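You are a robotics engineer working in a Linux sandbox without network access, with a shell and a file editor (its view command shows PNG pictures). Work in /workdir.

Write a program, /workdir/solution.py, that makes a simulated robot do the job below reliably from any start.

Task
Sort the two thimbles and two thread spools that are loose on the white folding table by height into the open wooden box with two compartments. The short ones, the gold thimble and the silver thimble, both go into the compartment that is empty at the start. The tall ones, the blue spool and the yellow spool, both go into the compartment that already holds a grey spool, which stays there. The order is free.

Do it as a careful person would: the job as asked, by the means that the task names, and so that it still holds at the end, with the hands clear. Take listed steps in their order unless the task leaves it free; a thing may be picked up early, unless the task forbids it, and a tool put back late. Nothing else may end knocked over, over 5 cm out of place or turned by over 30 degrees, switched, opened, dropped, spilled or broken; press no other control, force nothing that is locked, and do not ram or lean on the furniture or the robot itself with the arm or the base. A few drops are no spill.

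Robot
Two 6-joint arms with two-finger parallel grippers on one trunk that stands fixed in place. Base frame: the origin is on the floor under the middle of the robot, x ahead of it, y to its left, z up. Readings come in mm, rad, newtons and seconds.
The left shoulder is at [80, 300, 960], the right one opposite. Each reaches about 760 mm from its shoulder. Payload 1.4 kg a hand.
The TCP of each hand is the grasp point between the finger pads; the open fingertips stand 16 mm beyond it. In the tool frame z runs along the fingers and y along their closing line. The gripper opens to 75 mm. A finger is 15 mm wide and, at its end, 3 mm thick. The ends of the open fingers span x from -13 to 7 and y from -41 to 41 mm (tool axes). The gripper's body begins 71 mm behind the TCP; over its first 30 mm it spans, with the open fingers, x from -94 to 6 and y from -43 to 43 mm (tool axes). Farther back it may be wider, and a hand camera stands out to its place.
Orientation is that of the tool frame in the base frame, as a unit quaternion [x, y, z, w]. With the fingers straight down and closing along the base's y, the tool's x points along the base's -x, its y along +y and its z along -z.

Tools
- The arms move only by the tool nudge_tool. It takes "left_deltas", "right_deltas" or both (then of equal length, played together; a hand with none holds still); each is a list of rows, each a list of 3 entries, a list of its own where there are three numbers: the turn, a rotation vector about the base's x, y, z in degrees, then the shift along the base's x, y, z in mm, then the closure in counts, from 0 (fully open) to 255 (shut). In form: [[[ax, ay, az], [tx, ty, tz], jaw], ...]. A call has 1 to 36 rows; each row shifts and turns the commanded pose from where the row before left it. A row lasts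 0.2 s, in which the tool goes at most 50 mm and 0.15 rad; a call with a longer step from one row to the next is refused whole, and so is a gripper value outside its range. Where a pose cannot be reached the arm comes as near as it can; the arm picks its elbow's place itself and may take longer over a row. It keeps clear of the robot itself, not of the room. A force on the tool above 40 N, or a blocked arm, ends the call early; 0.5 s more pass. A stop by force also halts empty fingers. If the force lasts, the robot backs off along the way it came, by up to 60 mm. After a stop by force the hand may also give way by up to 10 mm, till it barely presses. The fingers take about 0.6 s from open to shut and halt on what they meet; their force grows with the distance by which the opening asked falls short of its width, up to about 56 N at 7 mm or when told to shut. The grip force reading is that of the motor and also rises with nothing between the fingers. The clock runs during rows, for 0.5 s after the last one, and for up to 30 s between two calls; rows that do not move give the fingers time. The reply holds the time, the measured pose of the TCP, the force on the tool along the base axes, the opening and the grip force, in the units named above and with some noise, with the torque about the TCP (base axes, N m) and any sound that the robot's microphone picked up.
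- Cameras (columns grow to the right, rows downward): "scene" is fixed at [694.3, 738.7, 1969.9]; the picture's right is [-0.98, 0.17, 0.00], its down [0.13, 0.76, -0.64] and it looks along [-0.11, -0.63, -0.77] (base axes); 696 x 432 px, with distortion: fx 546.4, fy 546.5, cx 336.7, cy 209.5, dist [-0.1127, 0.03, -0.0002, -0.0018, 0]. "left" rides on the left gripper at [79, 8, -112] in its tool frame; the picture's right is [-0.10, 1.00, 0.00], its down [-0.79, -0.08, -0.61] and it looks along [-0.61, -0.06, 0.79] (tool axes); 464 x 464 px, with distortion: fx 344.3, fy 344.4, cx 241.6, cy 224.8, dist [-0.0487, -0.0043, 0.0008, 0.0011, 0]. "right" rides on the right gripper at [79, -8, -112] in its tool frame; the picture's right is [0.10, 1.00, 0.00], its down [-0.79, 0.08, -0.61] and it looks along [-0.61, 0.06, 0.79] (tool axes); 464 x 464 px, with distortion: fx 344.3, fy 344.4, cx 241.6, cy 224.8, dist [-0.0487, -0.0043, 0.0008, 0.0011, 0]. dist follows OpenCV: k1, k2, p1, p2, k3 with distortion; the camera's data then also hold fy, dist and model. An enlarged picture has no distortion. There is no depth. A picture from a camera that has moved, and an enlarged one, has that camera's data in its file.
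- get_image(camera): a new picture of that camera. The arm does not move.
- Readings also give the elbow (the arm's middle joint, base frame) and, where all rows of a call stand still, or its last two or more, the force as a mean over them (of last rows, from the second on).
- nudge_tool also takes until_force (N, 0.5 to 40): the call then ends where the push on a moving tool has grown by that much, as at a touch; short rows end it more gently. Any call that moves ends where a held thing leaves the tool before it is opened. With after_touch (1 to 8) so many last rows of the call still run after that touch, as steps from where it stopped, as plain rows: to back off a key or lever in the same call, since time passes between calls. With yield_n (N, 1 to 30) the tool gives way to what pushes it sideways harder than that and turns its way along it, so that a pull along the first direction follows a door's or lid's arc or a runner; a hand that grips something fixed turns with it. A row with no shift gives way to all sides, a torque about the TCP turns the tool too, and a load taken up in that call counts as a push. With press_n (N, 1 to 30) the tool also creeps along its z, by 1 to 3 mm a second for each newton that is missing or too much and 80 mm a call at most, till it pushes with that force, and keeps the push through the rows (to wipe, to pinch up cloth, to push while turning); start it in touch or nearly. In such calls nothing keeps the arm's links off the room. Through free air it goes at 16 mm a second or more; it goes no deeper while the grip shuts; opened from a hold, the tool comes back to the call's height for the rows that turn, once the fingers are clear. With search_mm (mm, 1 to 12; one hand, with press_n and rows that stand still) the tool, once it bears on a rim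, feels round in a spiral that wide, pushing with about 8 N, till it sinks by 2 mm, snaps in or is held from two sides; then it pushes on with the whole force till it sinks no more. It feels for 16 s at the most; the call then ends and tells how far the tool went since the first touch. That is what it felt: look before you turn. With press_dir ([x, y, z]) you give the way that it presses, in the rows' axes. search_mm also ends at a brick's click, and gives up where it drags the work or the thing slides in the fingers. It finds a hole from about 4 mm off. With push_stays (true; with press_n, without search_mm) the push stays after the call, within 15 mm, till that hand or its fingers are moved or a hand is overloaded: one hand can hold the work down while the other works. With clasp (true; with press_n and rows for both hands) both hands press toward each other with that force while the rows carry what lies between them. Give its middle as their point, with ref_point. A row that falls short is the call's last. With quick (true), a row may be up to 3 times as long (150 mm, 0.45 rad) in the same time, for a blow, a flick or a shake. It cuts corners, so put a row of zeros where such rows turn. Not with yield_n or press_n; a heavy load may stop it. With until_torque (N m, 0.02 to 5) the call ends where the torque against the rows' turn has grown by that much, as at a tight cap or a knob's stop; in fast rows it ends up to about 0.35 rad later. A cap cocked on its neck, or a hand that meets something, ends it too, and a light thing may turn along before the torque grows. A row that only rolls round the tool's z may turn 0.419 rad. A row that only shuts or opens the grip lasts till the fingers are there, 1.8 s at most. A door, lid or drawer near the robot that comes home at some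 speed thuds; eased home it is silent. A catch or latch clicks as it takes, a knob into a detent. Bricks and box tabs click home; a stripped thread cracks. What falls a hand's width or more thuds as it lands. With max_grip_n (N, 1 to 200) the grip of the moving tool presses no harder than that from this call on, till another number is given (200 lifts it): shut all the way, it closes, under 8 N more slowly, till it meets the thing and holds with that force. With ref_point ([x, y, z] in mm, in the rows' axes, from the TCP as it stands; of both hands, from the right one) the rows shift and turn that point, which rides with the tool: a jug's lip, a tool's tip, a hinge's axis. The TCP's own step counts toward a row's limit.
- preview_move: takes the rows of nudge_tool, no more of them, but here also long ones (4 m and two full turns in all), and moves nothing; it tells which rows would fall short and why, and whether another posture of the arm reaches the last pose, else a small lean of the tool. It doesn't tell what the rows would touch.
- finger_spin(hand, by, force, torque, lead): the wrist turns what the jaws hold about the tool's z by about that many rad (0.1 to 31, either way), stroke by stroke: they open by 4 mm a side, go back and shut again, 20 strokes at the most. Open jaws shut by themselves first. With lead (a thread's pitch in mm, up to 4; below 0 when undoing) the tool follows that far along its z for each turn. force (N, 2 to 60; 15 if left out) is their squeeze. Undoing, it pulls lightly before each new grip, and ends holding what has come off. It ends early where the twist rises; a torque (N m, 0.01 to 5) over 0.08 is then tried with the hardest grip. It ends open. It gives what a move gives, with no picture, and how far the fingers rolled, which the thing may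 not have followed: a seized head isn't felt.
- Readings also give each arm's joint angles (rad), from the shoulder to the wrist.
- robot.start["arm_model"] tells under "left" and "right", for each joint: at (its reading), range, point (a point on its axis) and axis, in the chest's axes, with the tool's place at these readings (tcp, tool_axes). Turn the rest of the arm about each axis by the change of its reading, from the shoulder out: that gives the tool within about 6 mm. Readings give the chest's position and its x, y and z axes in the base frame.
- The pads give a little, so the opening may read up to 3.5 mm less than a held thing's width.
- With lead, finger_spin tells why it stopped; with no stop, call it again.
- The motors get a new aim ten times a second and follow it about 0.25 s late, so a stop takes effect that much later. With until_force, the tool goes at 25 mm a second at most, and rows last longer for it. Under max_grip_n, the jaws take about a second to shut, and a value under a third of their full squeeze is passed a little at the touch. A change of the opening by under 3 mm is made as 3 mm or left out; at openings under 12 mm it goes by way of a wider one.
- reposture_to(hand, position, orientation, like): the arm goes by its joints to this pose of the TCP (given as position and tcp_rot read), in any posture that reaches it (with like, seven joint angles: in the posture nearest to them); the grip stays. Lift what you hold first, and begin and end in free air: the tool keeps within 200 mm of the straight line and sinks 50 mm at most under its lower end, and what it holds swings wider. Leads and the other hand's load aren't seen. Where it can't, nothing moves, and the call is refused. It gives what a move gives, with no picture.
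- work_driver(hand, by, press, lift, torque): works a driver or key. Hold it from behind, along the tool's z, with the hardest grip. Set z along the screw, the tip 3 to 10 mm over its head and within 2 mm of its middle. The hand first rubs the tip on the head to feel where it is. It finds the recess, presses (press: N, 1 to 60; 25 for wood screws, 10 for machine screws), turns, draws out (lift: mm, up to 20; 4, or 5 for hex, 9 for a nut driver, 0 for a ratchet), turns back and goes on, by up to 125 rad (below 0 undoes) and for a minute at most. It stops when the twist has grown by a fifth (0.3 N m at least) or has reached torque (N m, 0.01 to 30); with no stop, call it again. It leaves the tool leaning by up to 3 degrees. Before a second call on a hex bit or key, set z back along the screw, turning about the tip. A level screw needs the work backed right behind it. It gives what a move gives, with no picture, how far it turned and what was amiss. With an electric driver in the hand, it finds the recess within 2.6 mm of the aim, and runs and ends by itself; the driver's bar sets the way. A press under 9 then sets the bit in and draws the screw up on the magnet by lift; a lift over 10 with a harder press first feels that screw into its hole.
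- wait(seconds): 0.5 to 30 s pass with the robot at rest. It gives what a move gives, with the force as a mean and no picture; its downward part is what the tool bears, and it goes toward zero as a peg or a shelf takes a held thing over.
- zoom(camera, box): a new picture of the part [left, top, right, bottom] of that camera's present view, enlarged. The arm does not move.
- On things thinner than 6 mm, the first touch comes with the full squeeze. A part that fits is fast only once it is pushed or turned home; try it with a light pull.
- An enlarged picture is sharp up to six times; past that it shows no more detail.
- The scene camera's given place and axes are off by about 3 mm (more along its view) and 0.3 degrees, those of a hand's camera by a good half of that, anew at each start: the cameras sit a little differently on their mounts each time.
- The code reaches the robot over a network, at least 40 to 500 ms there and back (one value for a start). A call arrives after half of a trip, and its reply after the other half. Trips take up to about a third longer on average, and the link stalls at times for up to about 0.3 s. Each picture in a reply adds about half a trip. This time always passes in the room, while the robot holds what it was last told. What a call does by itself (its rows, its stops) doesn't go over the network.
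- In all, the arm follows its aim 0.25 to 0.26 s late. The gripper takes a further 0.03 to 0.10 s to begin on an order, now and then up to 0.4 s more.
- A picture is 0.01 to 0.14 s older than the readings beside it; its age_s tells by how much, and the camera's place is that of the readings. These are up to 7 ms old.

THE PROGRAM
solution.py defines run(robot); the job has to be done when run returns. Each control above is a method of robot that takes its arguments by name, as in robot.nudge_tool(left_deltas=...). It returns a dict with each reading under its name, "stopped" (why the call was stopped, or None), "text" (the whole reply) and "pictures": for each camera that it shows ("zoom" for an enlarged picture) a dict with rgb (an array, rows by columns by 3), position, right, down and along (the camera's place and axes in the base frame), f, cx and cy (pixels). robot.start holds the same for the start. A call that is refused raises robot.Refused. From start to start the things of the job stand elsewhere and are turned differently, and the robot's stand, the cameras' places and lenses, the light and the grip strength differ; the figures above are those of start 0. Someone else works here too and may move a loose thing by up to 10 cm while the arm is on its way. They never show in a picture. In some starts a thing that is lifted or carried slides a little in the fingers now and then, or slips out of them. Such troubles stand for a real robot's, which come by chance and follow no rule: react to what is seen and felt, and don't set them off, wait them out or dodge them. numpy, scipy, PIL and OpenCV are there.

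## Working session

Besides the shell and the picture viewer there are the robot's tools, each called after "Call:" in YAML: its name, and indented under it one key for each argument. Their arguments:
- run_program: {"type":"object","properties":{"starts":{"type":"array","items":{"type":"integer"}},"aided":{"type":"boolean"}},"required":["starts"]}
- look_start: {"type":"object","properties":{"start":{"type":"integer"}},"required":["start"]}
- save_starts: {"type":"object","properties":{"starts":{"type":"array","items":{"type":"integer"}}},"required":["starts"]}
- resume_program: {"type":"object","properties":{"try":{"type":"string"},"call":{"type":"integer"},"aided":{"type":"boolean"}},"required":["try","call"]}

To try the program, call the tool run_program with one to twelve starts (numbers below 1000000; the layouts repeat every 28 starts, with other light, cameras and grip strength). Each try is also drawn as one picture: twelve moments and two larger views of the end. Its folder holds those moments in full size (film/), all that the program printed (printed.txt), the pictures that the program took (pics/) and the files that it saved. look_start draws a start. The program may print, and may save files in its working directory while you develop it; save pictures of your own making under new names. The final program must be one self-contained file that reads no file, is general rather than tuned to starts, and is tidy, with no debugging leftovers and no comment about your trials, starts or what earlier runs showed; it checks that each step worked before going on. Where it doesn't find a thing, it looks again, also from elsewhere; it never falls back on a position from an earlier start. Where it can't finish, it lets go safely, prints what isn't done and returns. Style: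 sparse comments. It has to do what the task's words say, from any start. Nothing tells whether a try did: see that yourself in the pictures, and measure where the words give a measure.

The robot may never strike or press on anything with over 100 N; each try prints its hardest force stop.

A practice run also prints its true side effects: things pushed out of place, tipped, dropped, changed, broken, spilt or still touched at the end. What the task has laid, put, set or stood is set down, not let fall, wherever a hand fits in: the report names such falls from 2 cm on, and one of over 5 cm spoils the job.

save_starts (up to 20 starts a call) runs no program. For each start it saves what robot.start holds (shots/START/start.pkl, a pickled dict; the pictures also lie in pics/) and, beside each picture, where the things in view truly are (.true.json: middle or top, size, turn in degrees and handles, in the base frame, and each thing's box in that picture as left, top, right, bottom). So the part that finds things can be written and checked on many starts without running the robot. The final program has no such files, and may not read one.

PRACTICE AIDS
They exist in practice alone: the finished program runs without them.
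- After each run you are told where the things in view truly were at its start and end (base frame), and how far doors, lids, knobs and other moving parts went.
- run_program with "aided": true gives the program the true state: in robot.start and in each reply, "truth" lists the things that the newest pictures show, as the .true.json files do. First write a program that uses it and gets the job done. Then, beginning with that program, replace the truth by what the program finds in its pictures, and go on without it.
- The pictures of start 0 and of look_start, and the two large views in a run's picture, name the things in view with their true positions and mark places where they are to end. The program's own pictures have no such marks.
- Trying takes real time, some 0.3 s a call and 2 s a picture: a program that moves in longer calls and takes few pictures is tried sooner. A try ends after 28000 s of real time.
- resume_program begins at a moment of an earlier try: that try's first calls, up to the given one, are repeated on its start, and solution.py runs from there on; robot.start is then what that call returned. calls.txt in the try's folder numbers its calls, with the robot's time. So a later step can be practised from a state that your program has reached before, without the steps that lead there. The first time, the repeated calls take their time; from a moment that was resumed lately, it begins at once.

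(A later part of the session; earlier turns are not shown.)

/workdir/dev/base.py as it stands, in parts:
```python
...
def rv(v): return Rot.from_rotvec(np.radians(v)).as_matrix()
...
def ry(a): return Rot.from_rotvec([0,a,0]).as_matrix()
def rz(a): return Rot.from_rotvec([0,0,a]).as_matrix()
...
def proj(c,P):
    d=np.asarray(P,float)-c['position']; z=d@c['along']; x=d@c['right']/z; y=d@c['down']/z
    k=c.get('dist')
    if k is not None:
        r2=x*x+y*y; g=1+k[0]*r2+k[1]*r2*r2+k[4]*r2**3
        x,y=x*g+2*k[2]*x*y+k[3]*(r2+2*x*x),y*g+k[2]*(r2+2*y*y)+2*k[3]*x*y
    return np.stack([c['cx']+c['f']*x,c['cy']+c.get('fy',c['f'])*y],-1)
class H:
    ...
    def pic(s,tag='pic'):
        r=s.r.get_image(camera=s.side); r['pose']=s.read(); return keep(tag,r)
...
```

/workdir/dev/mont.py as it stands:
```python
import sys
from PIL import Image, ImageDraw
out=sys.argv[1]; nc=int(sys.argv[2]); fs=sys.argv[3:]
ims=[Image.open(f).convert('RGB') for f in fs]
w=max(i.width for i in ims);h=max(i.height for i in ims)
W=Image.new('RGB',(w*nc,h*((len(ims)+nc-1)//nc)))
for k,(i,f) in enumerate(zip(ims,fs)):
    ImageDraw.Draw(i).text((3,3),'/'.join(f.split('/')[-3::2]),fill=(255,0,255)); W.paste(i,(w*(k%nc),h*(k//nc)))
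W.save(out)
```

View /workdir/m0.png

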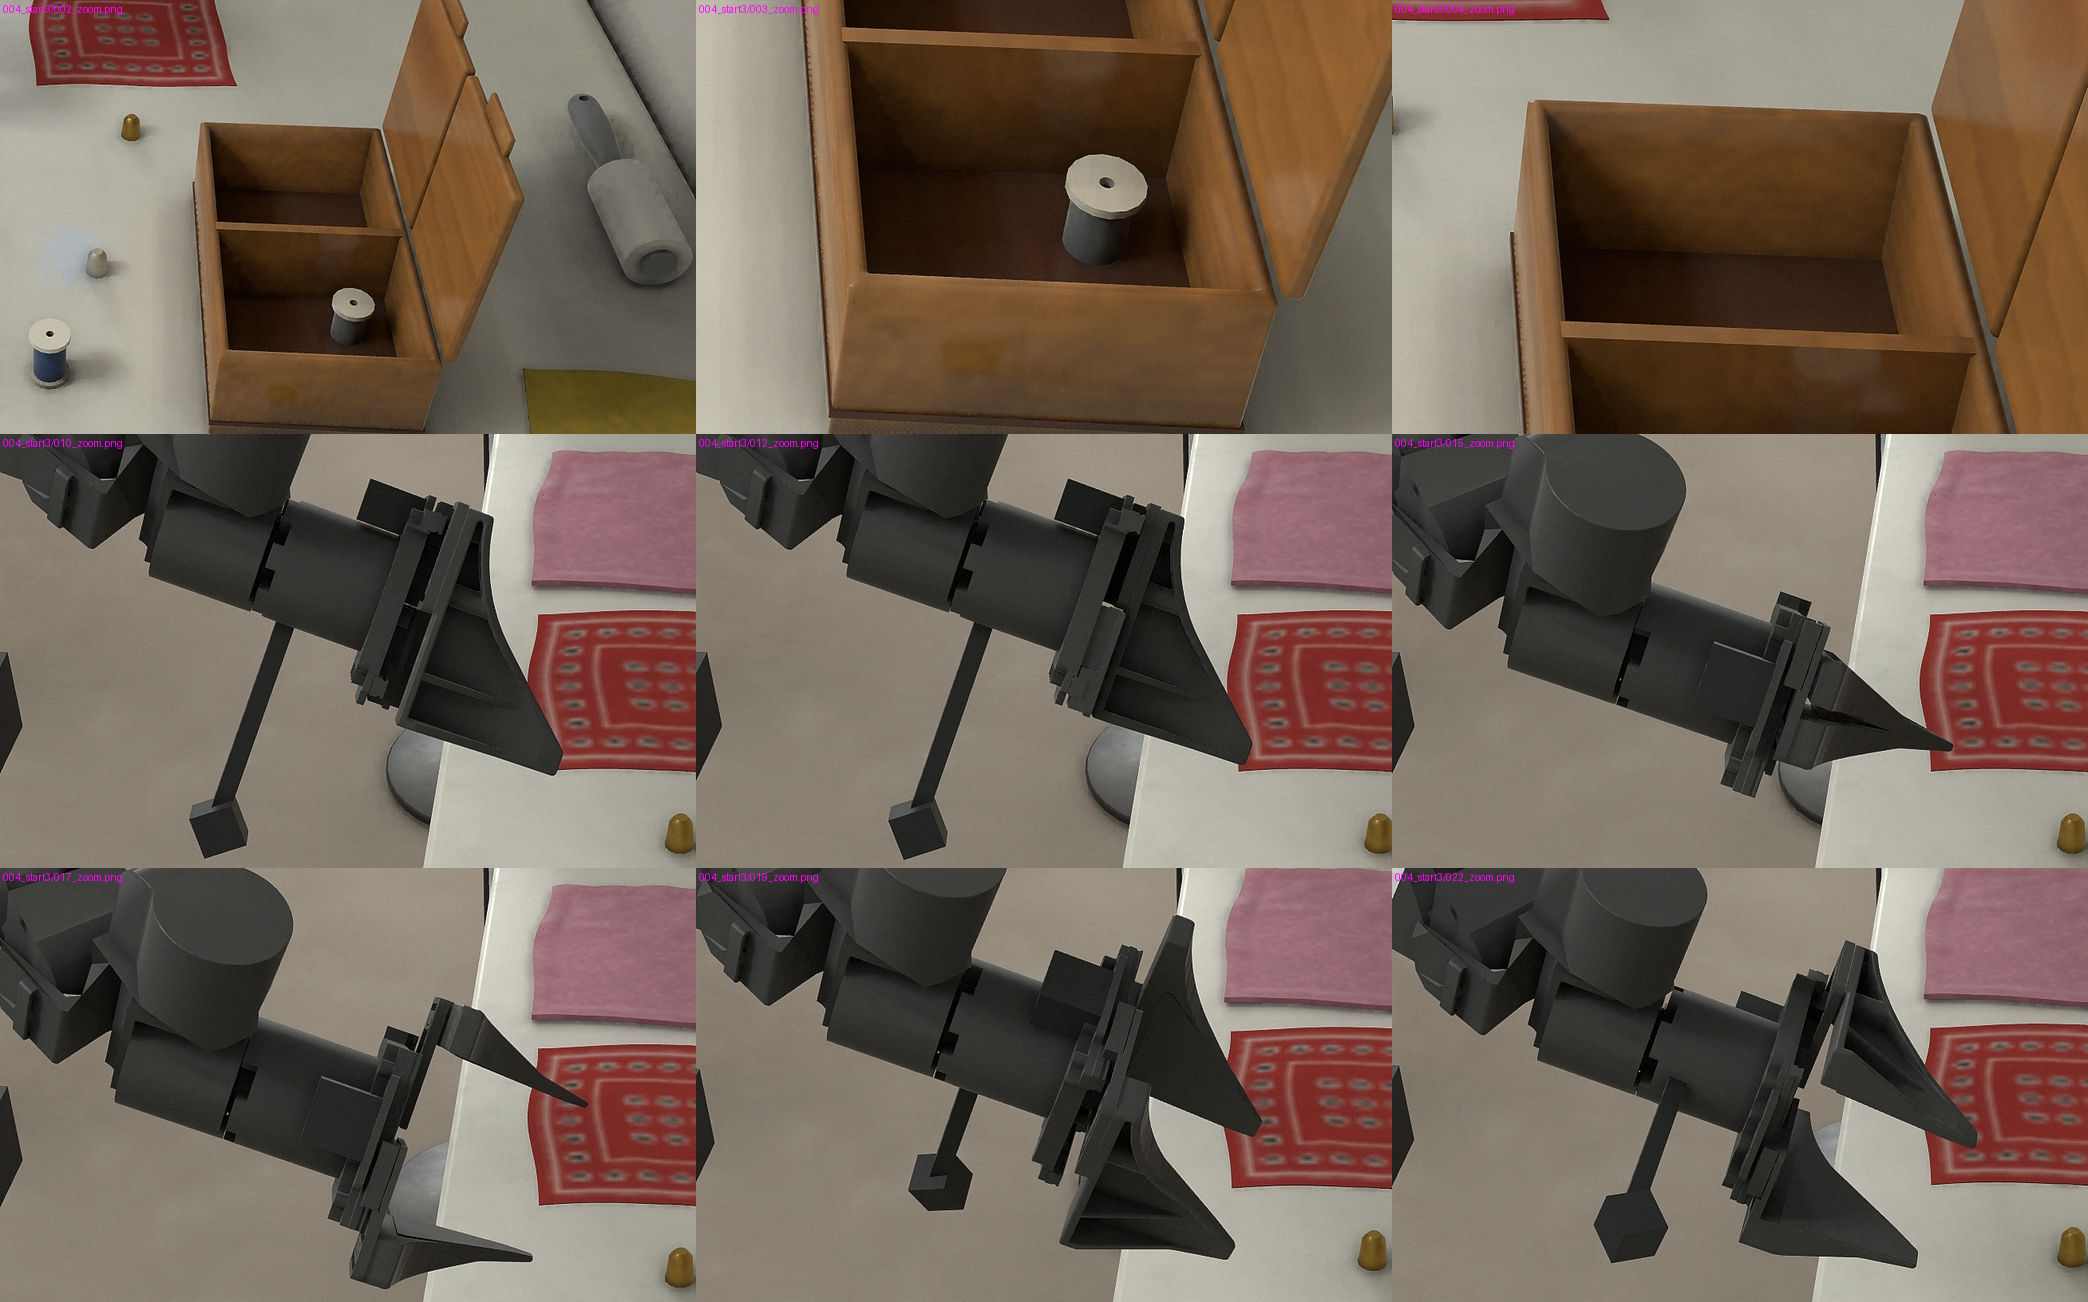

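```bash
cd /workdir/dev; cat > t3.py <<'E'
from base import *
import cv2
L=pickle.load(open('../runs/004_start3/log.pkl','rb'))
ims=[]
for t,r in L:
    if t in('side','top','side_shut','top_shut'):
        c=r['pictures']['zoom'];p,R=r['pose'];im=cv2.resize(np.clip(c['rgb']*1.6,0,255).astype(np.uint8),None,fx=1.5,fy=1.5)
        def ln(a,b,col):
            u=(proj(c,np.array([p+R@a,p+R@b]))+.5)*1.5-.5;cv2.line(im,tuple(np.int32(u[0])),tuple(np.int32(u[1])),col,1)
        for z in range(-160,41,20):
            if 'side' in t: ln([-100,0,z],[100,0,z],(255,0,0) if z==0 else (0,160,0))
            else: ln([0,-60,z],[0,60,z],(255,0,0) if z==0 else (0,160,0))
        for x in range(-100,101,20):
            if 'side' in t: ln([x,0,-160],[x,0,40],(255,0,0) if x==0 else (0,160,0))
            elif abs(x)<=60: ln([0,x,-160],[0,x,40],(255,0,0) if x==0 else (0,160,0))
        u=proj(c,p+R@[79,8,-112])*1.5;cv2.circle(im,tuple(np.int32(u)),4,(255,255,0),-1)
        ims.append(im)
cv2.imwrite('../m0.png',np.vstack([np.hstack(ims[:2]),np.hstack(ims[2:])])[...,::-1])
E
python3 t3.py; cd ..; P=runs/004_start3/pics; python3 dev/mont.py m1.png 3 $P/027_left.png $P/032_left.png $P/036_left.png $P/040_right.png $P/044_right.png $P/048_right.png $P/050_right.png $P/023_left.png
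```

```text
(no output)
```

View /workdir/m0.png

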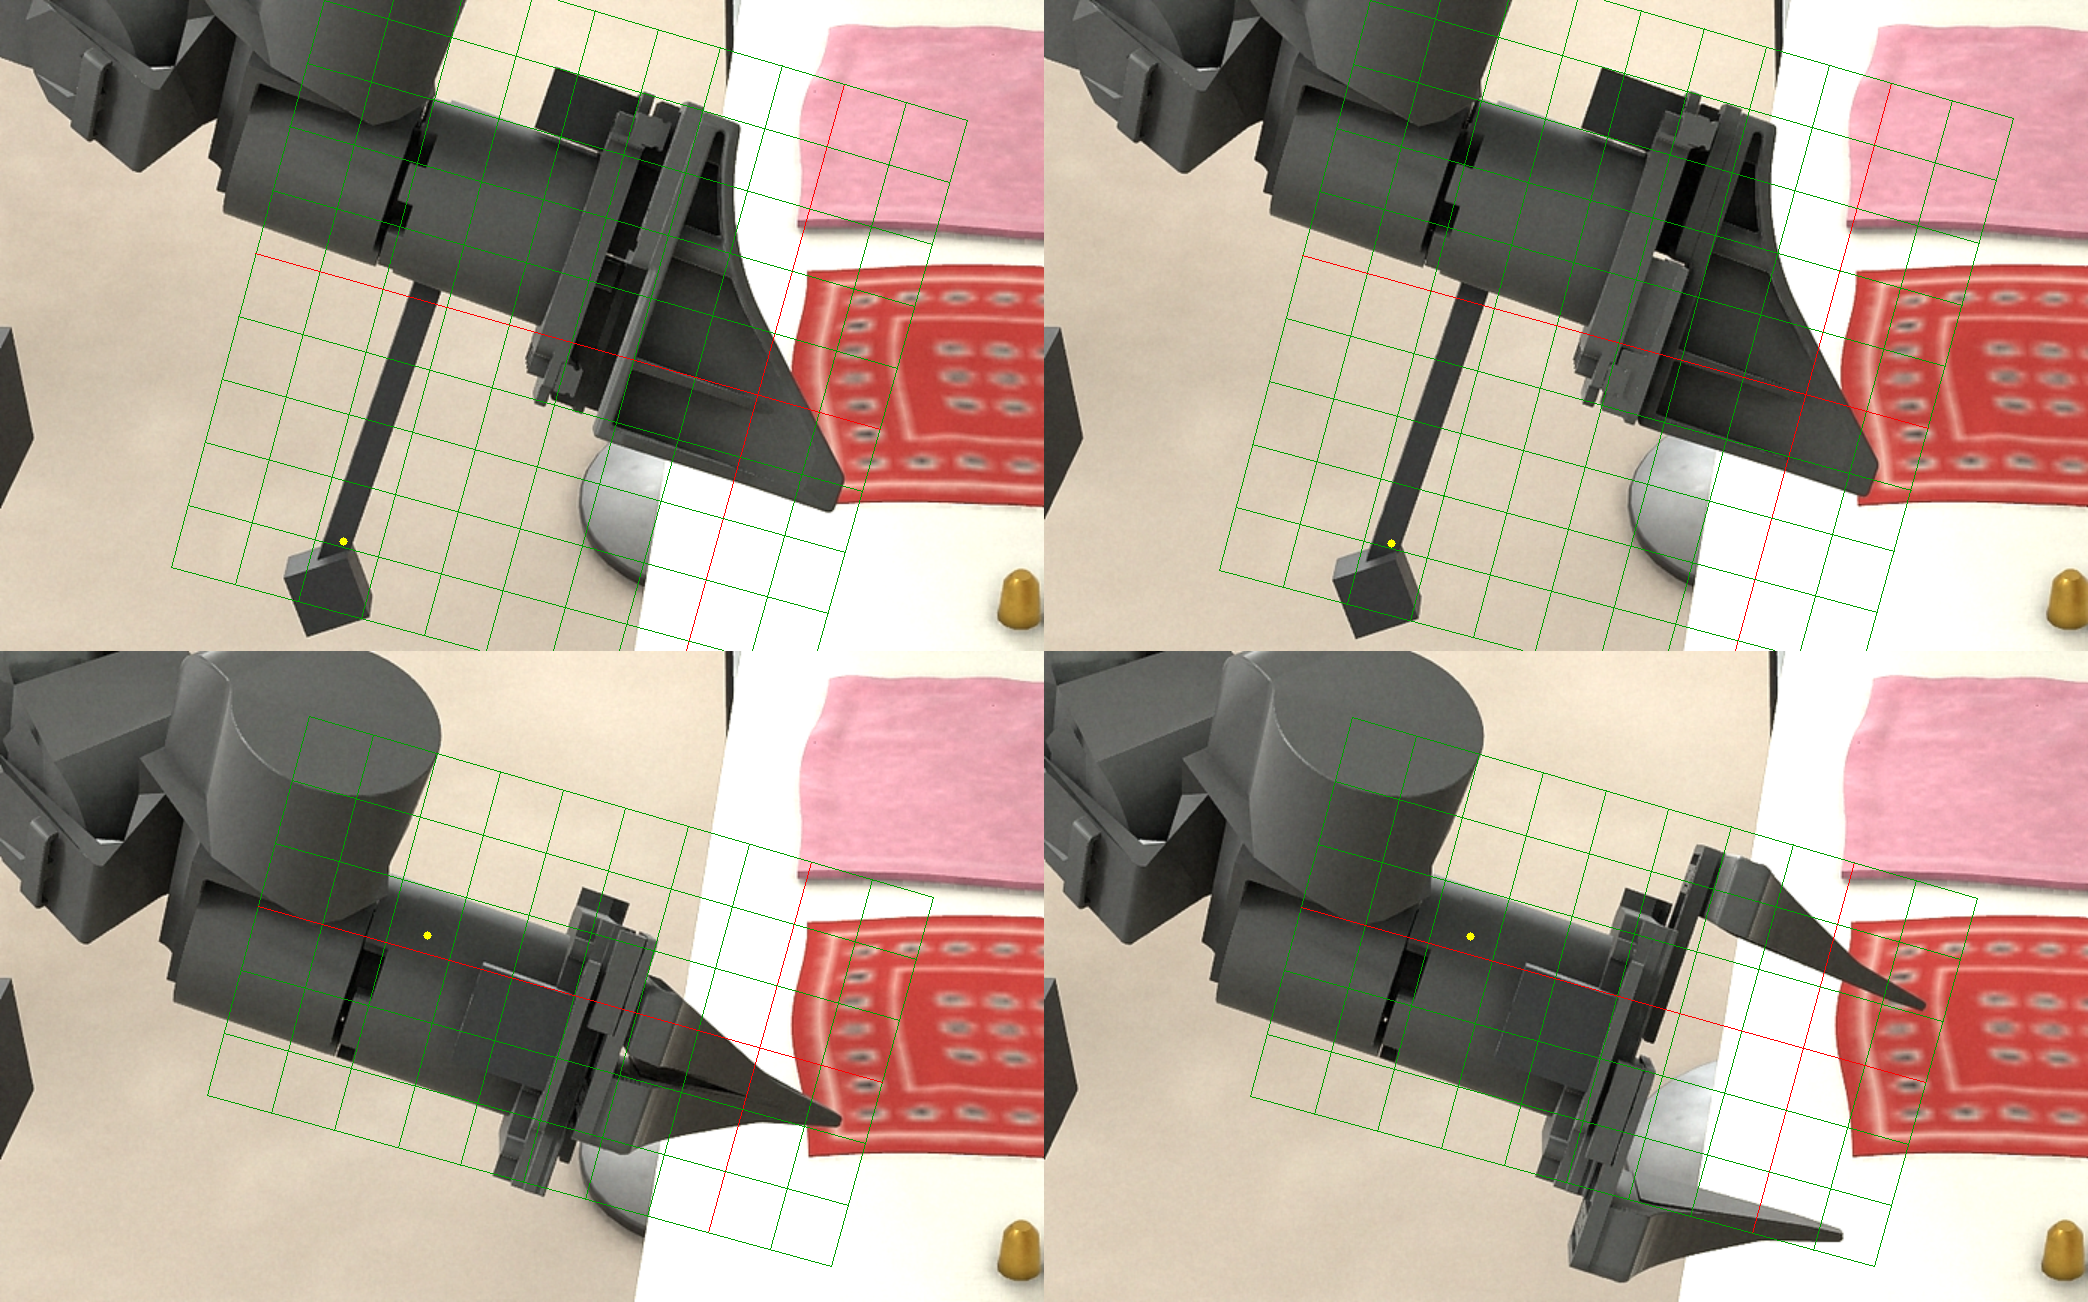

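View /workdir/m1.png

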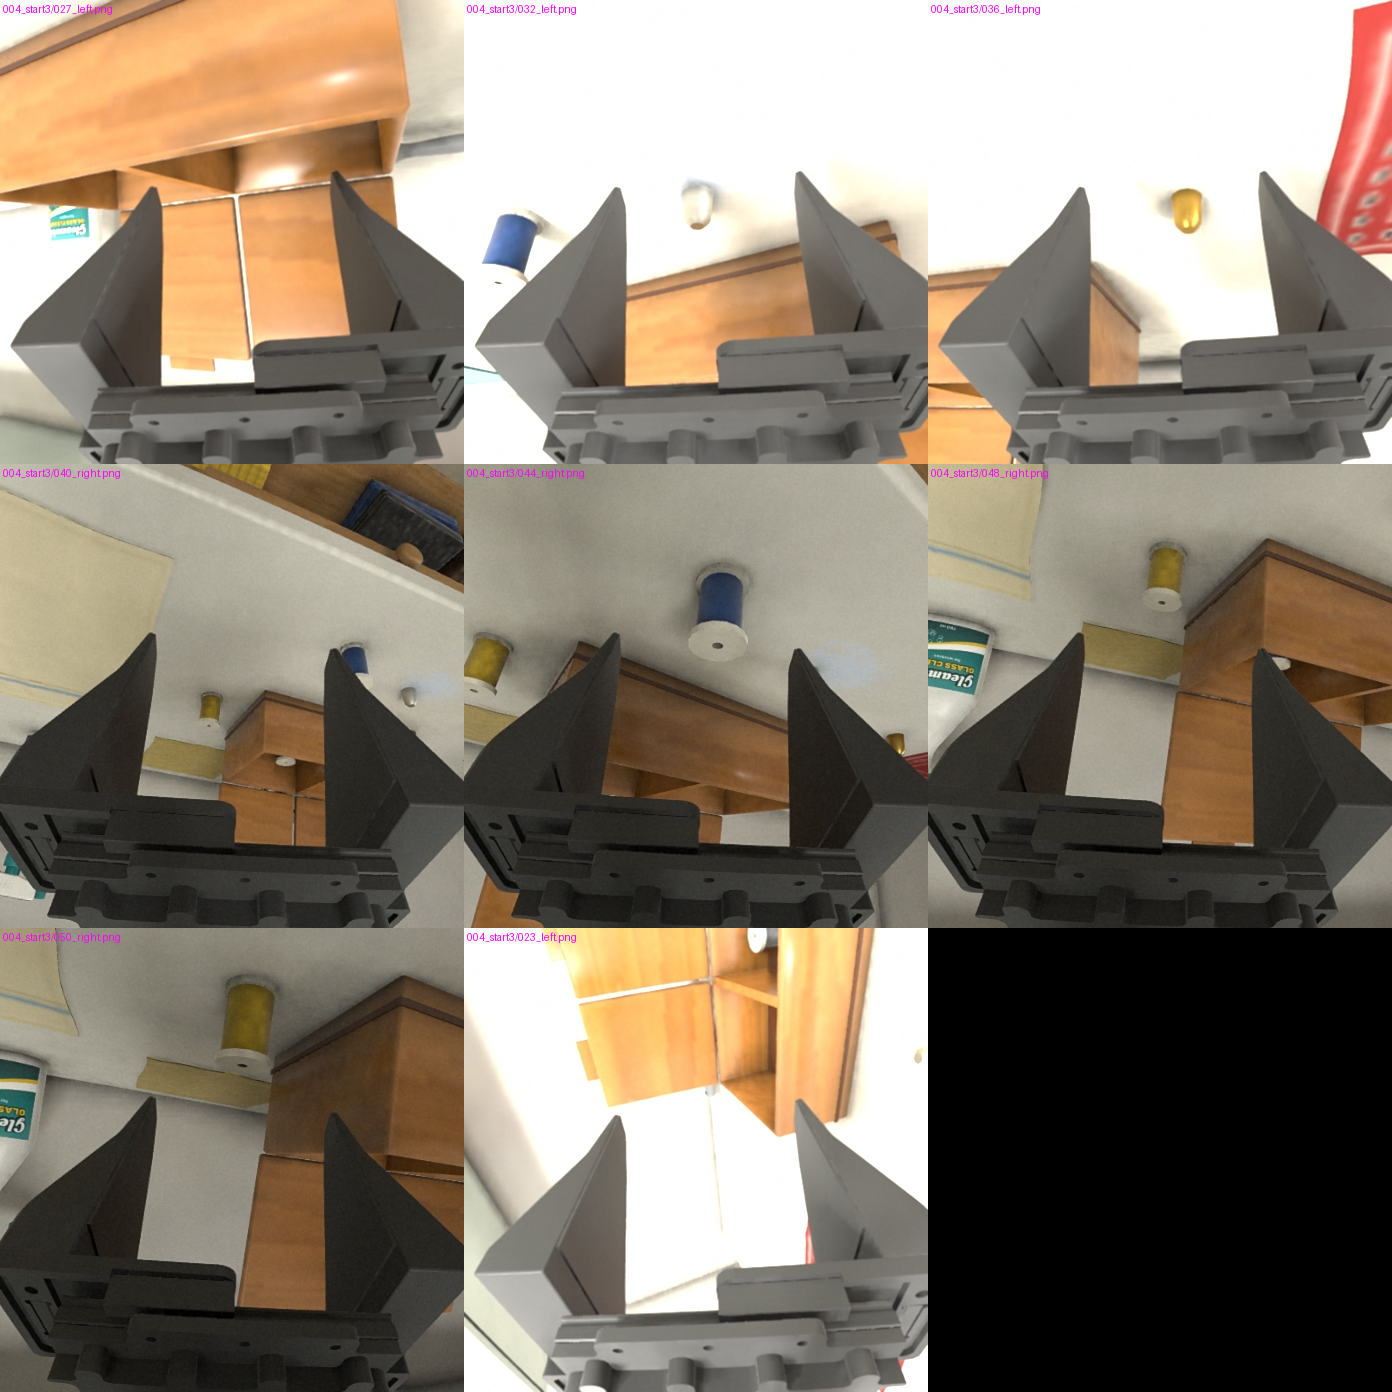

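```bash
cd /workdir/dev; cat > t4.py <<'E'
from base import *
import cv2
L=pickle.load(open('../runs/004_start3/log.pkl','rb'))
Z=[r['pictures']['zoom'] for t,r in L if t=='box']
def back(c,u,z):
    d=c['along']+(u[0]-c['cx'])/c['f']*c['right']+(u[1]-c['cy'])/c['f']*c['down']
    return c['position']+d*(z-c['position'][2])/d[2]
B=np.array([767,50,0])
print('grey hole',back(Z[1],(410,183),890)-B)
for n,k,u,z in [('in fr',1,(170,273),925),('div f near',1,(148,41),925),('div f far',1,(146,28),925),('div b near',1,(503,55),925),('div b far',1,(502,42),925),('out fr',1,(153,286),925),('out br',1,(578,300),925),('in br',1,(566,289),925),
  ('floor div f',1,(170,172),846),('floor div b',1,(472,176),846),('out fl',2,(137,101),925),('in fl',2,(154,109),925),('in bl',2,(516,120),925),('out bl',2,(535,116),925),('floor bl',2,(490,260),846),('floor fl',2,(172,250),846)]:
    print(n,back(Z[k],u,z)-B)
ims=[]
for c in Z[1:]:
    im=cv2.resize(np.clip(c['rgb']*1.5,0,255).astype(np.uint8),None,fx=2,fy=2,interpolation=cv2.INTER_CUBIC)
    ims.append(im)
cv2.imwrite('../m0.png',np.vstack(ims)[...,::-1])
E
python3 t4.py
```

```text
grey hole [ 28.94 -51.51 890.  ]
in fr [ -72.25 -134.03  925.  ]
div f near [-73.05 -14.75 925.  ]
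div f far [-73.41  -7.29 925.  ]
div b near [ 64.47 -14.55 925.  ]
div b far [ 65.36  -7.12 925.  ]
out fr [ -78.6 -140.4  925. ]
out br [  68.99 -138.03  925.  ]
in br [  65.79 -133.22  925.  ]
floor div f [-56.31  -8.62 846.  ]
floor div b [ 68.2   -3.52 846.  ]
out fl [-78.41 114.14 925.  ]
in fl [-72.29 109.67 925.  ]
in bl [ 61.89 111.02 925.  ]
out bl [ 69.34 113.85 925.  ]
floor bl [ 66.81 121.9  846.  ]
floor fl [-57.63 120.48 846.  ]
```

View /workdir/m0.png

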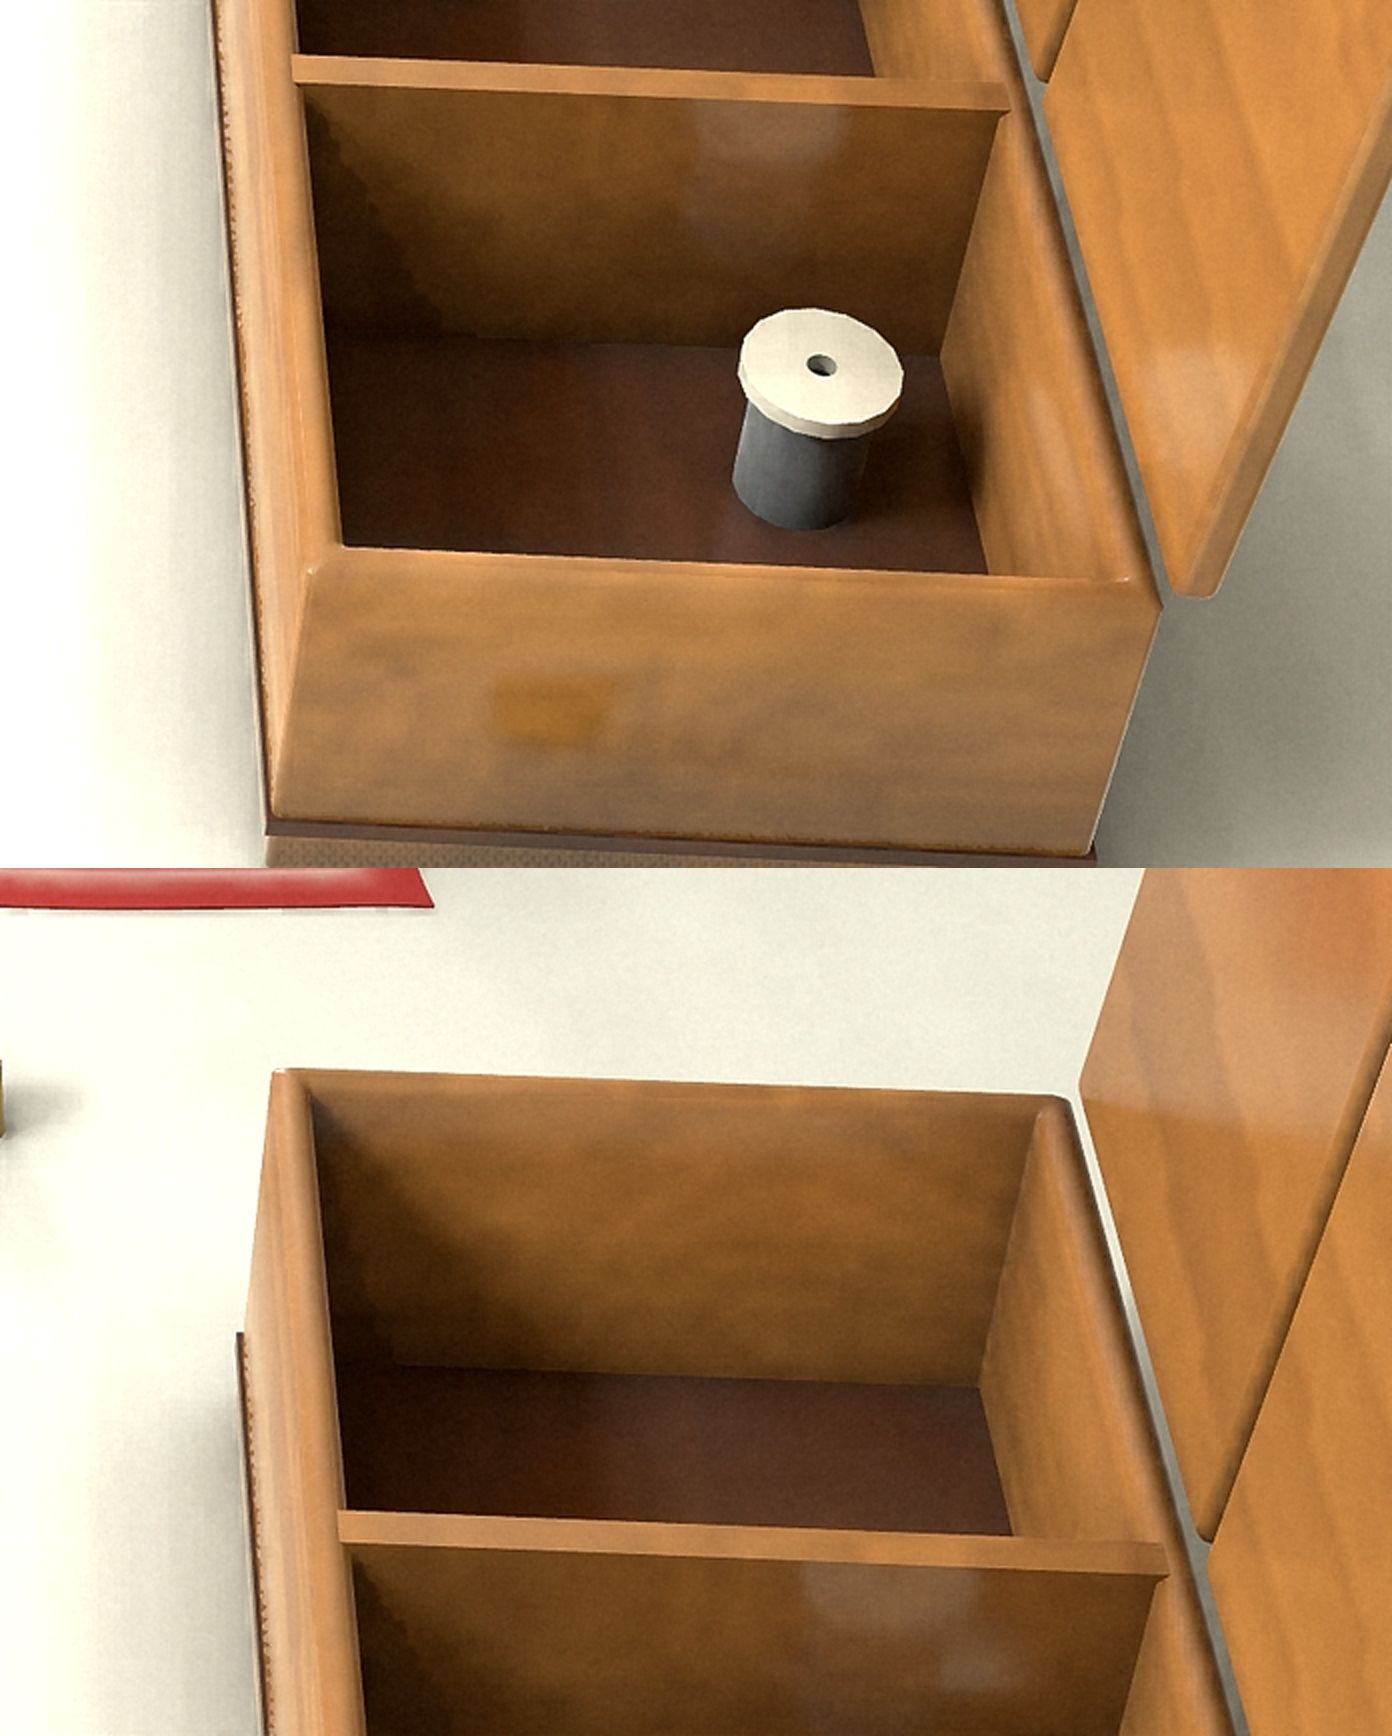

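```bash
cd /workdir/dev; cat > vis.py <<'E'
from base import *
import cv2, itertools
from scipy.optimize import least_squares
from scipy.ndimage import map_coordinates
TABLE=840.
class Cam:
    def __init__(s,pic):
        s.rgb=pic['rgb'];s.p=np.array(pic['position'],float)
        M=np.stack([pic['right'],pic['down'],pic['along']],1);u,_,v=np.linalg.svd(M);s.R=u@v
        s.f=np.array([pic['f'],pic.get('fy',pic['f'])]);s.c=np.array([pic['cx'],pic['cy']]);s.k=np.array(pic.get('dist',np.zeros(5)),float)
    def moved(s,p,R):
        o=Cam.__new__(Cam);o.__dict__.update(s.__dict__);o.p,o.R=p,R;return o
    def depth(s,P): return (P-s.p)@s.R[:,2]
    def px(s,P):
        d=(np.asarray(P,float)-s.p)@s.R;z=np.maximum(d[...,2:],1.);n=d[...,:2]/z;x,y=n[...,0],n[...,1];k=s.k
        r2=np.minimum(x*x+y*y,2.);g=1+k[0]*r2+k[1]*r2*r2
        return s.c+s.f*np.stack([x*g+2*k[2]*x*y+k[3]*(r2+2*x*x),y*g+k[2]*(r2+2*y*y)+2*k[3]*x*y],-1)
    def ray(s,u):
        K=np.array([[s.f[0],0,s.c[0]],[0,s.f[1],s.c[1]],[0,0,1]])
        n=cv2.undistortPoints(np.asarray(u,float).reshape(-1,1,2),K,s.k).reshape(np.shape(u))
        return np.concatenate([n,np.ones_like(n[...,:1])],-1)@s.R.T
    def on(s,u,z):
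        d=s.ray(u);return s.p+d*((z-s.p[2])/d[...,2:])
DIM=dict(hx=75,hy=130,top=85,r=3.5,lx=85,lz=162,ll=75,ly=66,lw=64,lt=4,la=4,lr=3)
def parts(D=DIM):
    out=[(np.array([0,0,(D['top']+D['r']*0-D['r'])/2+0.]),np.eye(3),np.array([D['hx']-D['r'],D['hy']-D['r'],(D['top']-D['r'])/2]),D['r'],)]
    out[0][0][2]+=D['r']/2; out[0][2][2]-=D['r']/2
    for sg in(-1,1):
        out.append((np.array([D['lx'],sg*D['ly'],D['lz']]),ry(np.radians(D['la'])),np.array([D['lt'],D['lw'],D['ll']])-D['lr'],D['lr']))
    return out
SG=np.array(list(itertools.product((-1,1),repeat=3)))
def outline(cam,pose,D=DIM,step=8,ref=None):
    """silhouette points in the box frame with outward normals; ref repeats an earlier choice"""
    Rb=rz(pose[2]);o=np.array([pose[0],pose[1],TABLE]);eye=(cam.p-o)@Rb
    P=[];N=[];ids=[];pr=parts(D)
    if ref is None:
        ref=[]
        for k,(c,A,h,r) in enumerate(pr):
            e=(eye-c)@A
            for ax in range(3):
                a,b=(ax+1)%3,(ax+2)%3
                for sa in(-1,1):
                    for sb in(-1,1):
                        if (sa*e[a]>h[a]+r)!=(sb*e[b]>h[b]+r) and h[ax]>10:
                            for t in np.linspace(-.95,.95,int(2*h[ax]/step)):
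                                u=np.zeros(3);u[ax]=t;u[a]=sa;u[b]=sb;ref.append((k,ax,*u))
        ref=np.array(ref)
    k=ref[:,0].astype(int);ax=ref[:,1].astype(int);u=ref[:,2:]
    C,A,Hh,r=[np.array([p[i] for p in pr])[k] for i in range(4)]
    Q=C+np.einsum('nij,nj->ni',A,u*Hh);T=A[np.arange(len(k)),:,ax]
    n=np.cross(T,Q-eye);n/=np.linalg.norm(n,axis=1)[:,None]
    w=u.copy();w[np.arange(len(k)),ax]=0
    n*=np.sign(np.einsum('ni,ni->n',n,np.einsum('nij,nj->ni',A,w)))[:,None]
    return (Q+n*r[:,None])@Rb.T+o,n@Rb.T,T@Rb.T,ref
def hits(eye,P,c,A,h):
    e=(eye-c)@A;d=(P-eye)@A;d=np.where(abs(d)<1e-9,1e-9,d)
    t0,t1=(-h-e)/d,(h-e)/d
    return np.minimum(t0,t1).max(-1)<np.maximum(t0,t1).min(-1)
def wood(rgb):
    x=rgb.astype(np.float32)+8
    return (x[...,0]-x[...,2])/x[...,0]
def sample(img,u):
    return cv2.remap(img,u[...,0].astype(np.float32),u[...,1].astype(np.float32),cv2.INTER_LINEAR,borderMode=cv2.BORDER_REPLICATE)
def measure(cam,pose,reach,D=DIM,hide=None):
    P,N,T,ref=outline(cam,pose,D)
    Rb=rz(pose[2]);o=np.array([pose[0],pose[1],TABLE])
    ok=cam.depth(P)>30
    for k,(c,A,h,r) in enumerate(parts(D)):
        for m in (1,5,10):
            ok&=(ref[:,0]==k)|~hits((cam.p-o)@Rb,(P+m*N-o)@Rb,c,A,h+r)
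    u=cam.px(P);t=cam.px(P+T)-u;t/=np.linalg.norm(t,axis=1)[:,None]+1e-9
    n=np.c_[-t[:,1],t[:,0]];n*=np.sign(np.sum(n*(cam.px(P+N)-u),1))[:,None]
    h,w=cam.rgb.shape[:2]
    ok&=(u>4).all(1)&(u<[w-5,h-5]).all(1)
    if hide is not None: ok&=sample(hide,u[None])[0]==0
    u,n,t,ref=u[ok],n[ok],t[ok],ref[ok]
    if len(u)==0: return u,n,ref
    s=np.arange(-reach-4,reach+4.1,.5)
    img=cam.rgb.astype(np.float32)
    prof=sum(sample(img,u[:,None]+s[None,:,None]*n[:,None]+j*t[:,None]) for j in(-2,-1,0,1,2))/5
    W=wood(prof)
    dW=W[:,:-16]-W[:,16:]
    g=np.linalg.norm(prof[:,6:-10]-prof[:,10:-6],axis=2)/(prof[:,8:-8].mean(2)+40)
    sc=g*np.clip(dW-.12,0,.2)*(W[:,:-16]>.33)*(W[:,16:]<.42)
    i=sc.argmax(1);r=np.arange(len(u));good=(sc[r,i]>.01)&(i>0)&(i<sc.shape[1]-1)
    i=np.clip(i,1,sc.shape[1]-2);a,b,c=sc[r,i-1],sc[r,i],sc[r,i+1]
    off=s[8:-8][i]+.25*(a-c)/np.minimum(a-2*b+c,-1e-6)
    U=u+off[:,None]*n
    if hide is not None: good&=(sample(hide,(U+3*n)[None])[0]==0)
    return U[good],n[good],ref[good]
def resid(cam,pose,m,D=DIM):
    U,n,ref=m
    P=outline(cam,pose,D,ref=ref)[0]
    return np.sum((cam.px(P)-U)*n,1)
def draw(cam,pose,m=None,D=DIM):
    im=cam.rgb.copy()
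    for u in cam.px(outline(cam,pose,D,step=3)[0]):
        if np.abs(u).max()<2000: cv2.circle(im,tuple(np.int32(np.round(u))),0,(0,0,255),-1)
    if m is not None:
        for u in m[0]: cv2.circle(im,tuple(np.int32(np.round(u))),1,(0,255,0),-1)
    return im
def nudged(cam,x): return cam.moved(cam.p+x[:3],rv(x[3:6])@cam.R)
E
cat > t5.py <<'E'
from vis import *
import json
cams=[]
for s in range(40):
    T=json.load(open(f'../shots/{s}/pics/000_scene.true.json'))['things']
    b=[x for x in T if x['name']=='mending box']
    if not b: continue
    d=pickle.load(open(f'../shots/{s}/start.pkl','rb'))
    cams.append([Cam(d['pictures']['scene']),np.array([*b[0]['centre'][:2],0]),np.zeros(6)])
D=dict(DIM)
sig=np.array([3,3,3,.3,.3,.3])
keys=['hx','hy','top','lx','lz','ll','ly','lw','la']
for it,reach in enumerate((8,4,3,3)):
    M=[]
    for c in cams:
        m=measure(nudged(c[0],c[2]),c[1],reach,D)
        c[2]=least_squares(lambda x:np.r_[resid(nudged(c[0],x),c[1],m,D)/.5,x/sig*2],c[2],loss='soft_l1').x
        M.append(m)
    if it:
        def f(x):
            DD=dict(D,**dict(zip(keys,x)))
            return np.concatenate([resid(nudged(c[0],c[2]),c[1],m,DD) for c,m in zip(cams,M)])
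        r=least_squares(f,[D[k] for k in keys],loss='soft_l1',f_scale=.5);D.update(zip(keys,r.x));print(r.x,np.median(abs(r.fun)))
print(np.array([c[2] for c in cams]).std(0),np.array([c[2] for c in cams]).mean(0))
ims=[]
for c,m in list(zip(cams,M))[:12]:
    cc=nudged(c[0],c[2]);u=cc.px([c[1][0]+30,c[1][1],930]).astype(int)
    im=np.pad(draw(cc,c[1],m,D),((130,130),(130,130),(0,0)))[u[1]:u[1]+260,u[0]:u[0]+260]
    ims.append(cv2.resize(im,None,fx=2,fy=2))
cv2.imwrite('../m0.png',np.vstack([np.hstack(ims[i:i+4]) for i in(0,4,8)])[...,::-1])
E
python3 t5.py
```

```text
[ 74.43 130.52  84.53  83.93 152.08  84.68  67.67  62.51   4.35] 0.33595047030123404
[ 74.33 130.67  84.26  85.8  178.21  58.42  66.99  63.17   4.35] 0.28030689435783596
[ 74.11 130.88  83.86  85.46 175.    61.61  67.23  62.91   4.42] 0.3280489454417005
[5.34 7.48 4.94 0.18 0.31 0.18] [ 0.87  0.97  5.3   0.08  0.15 -0.03]
```

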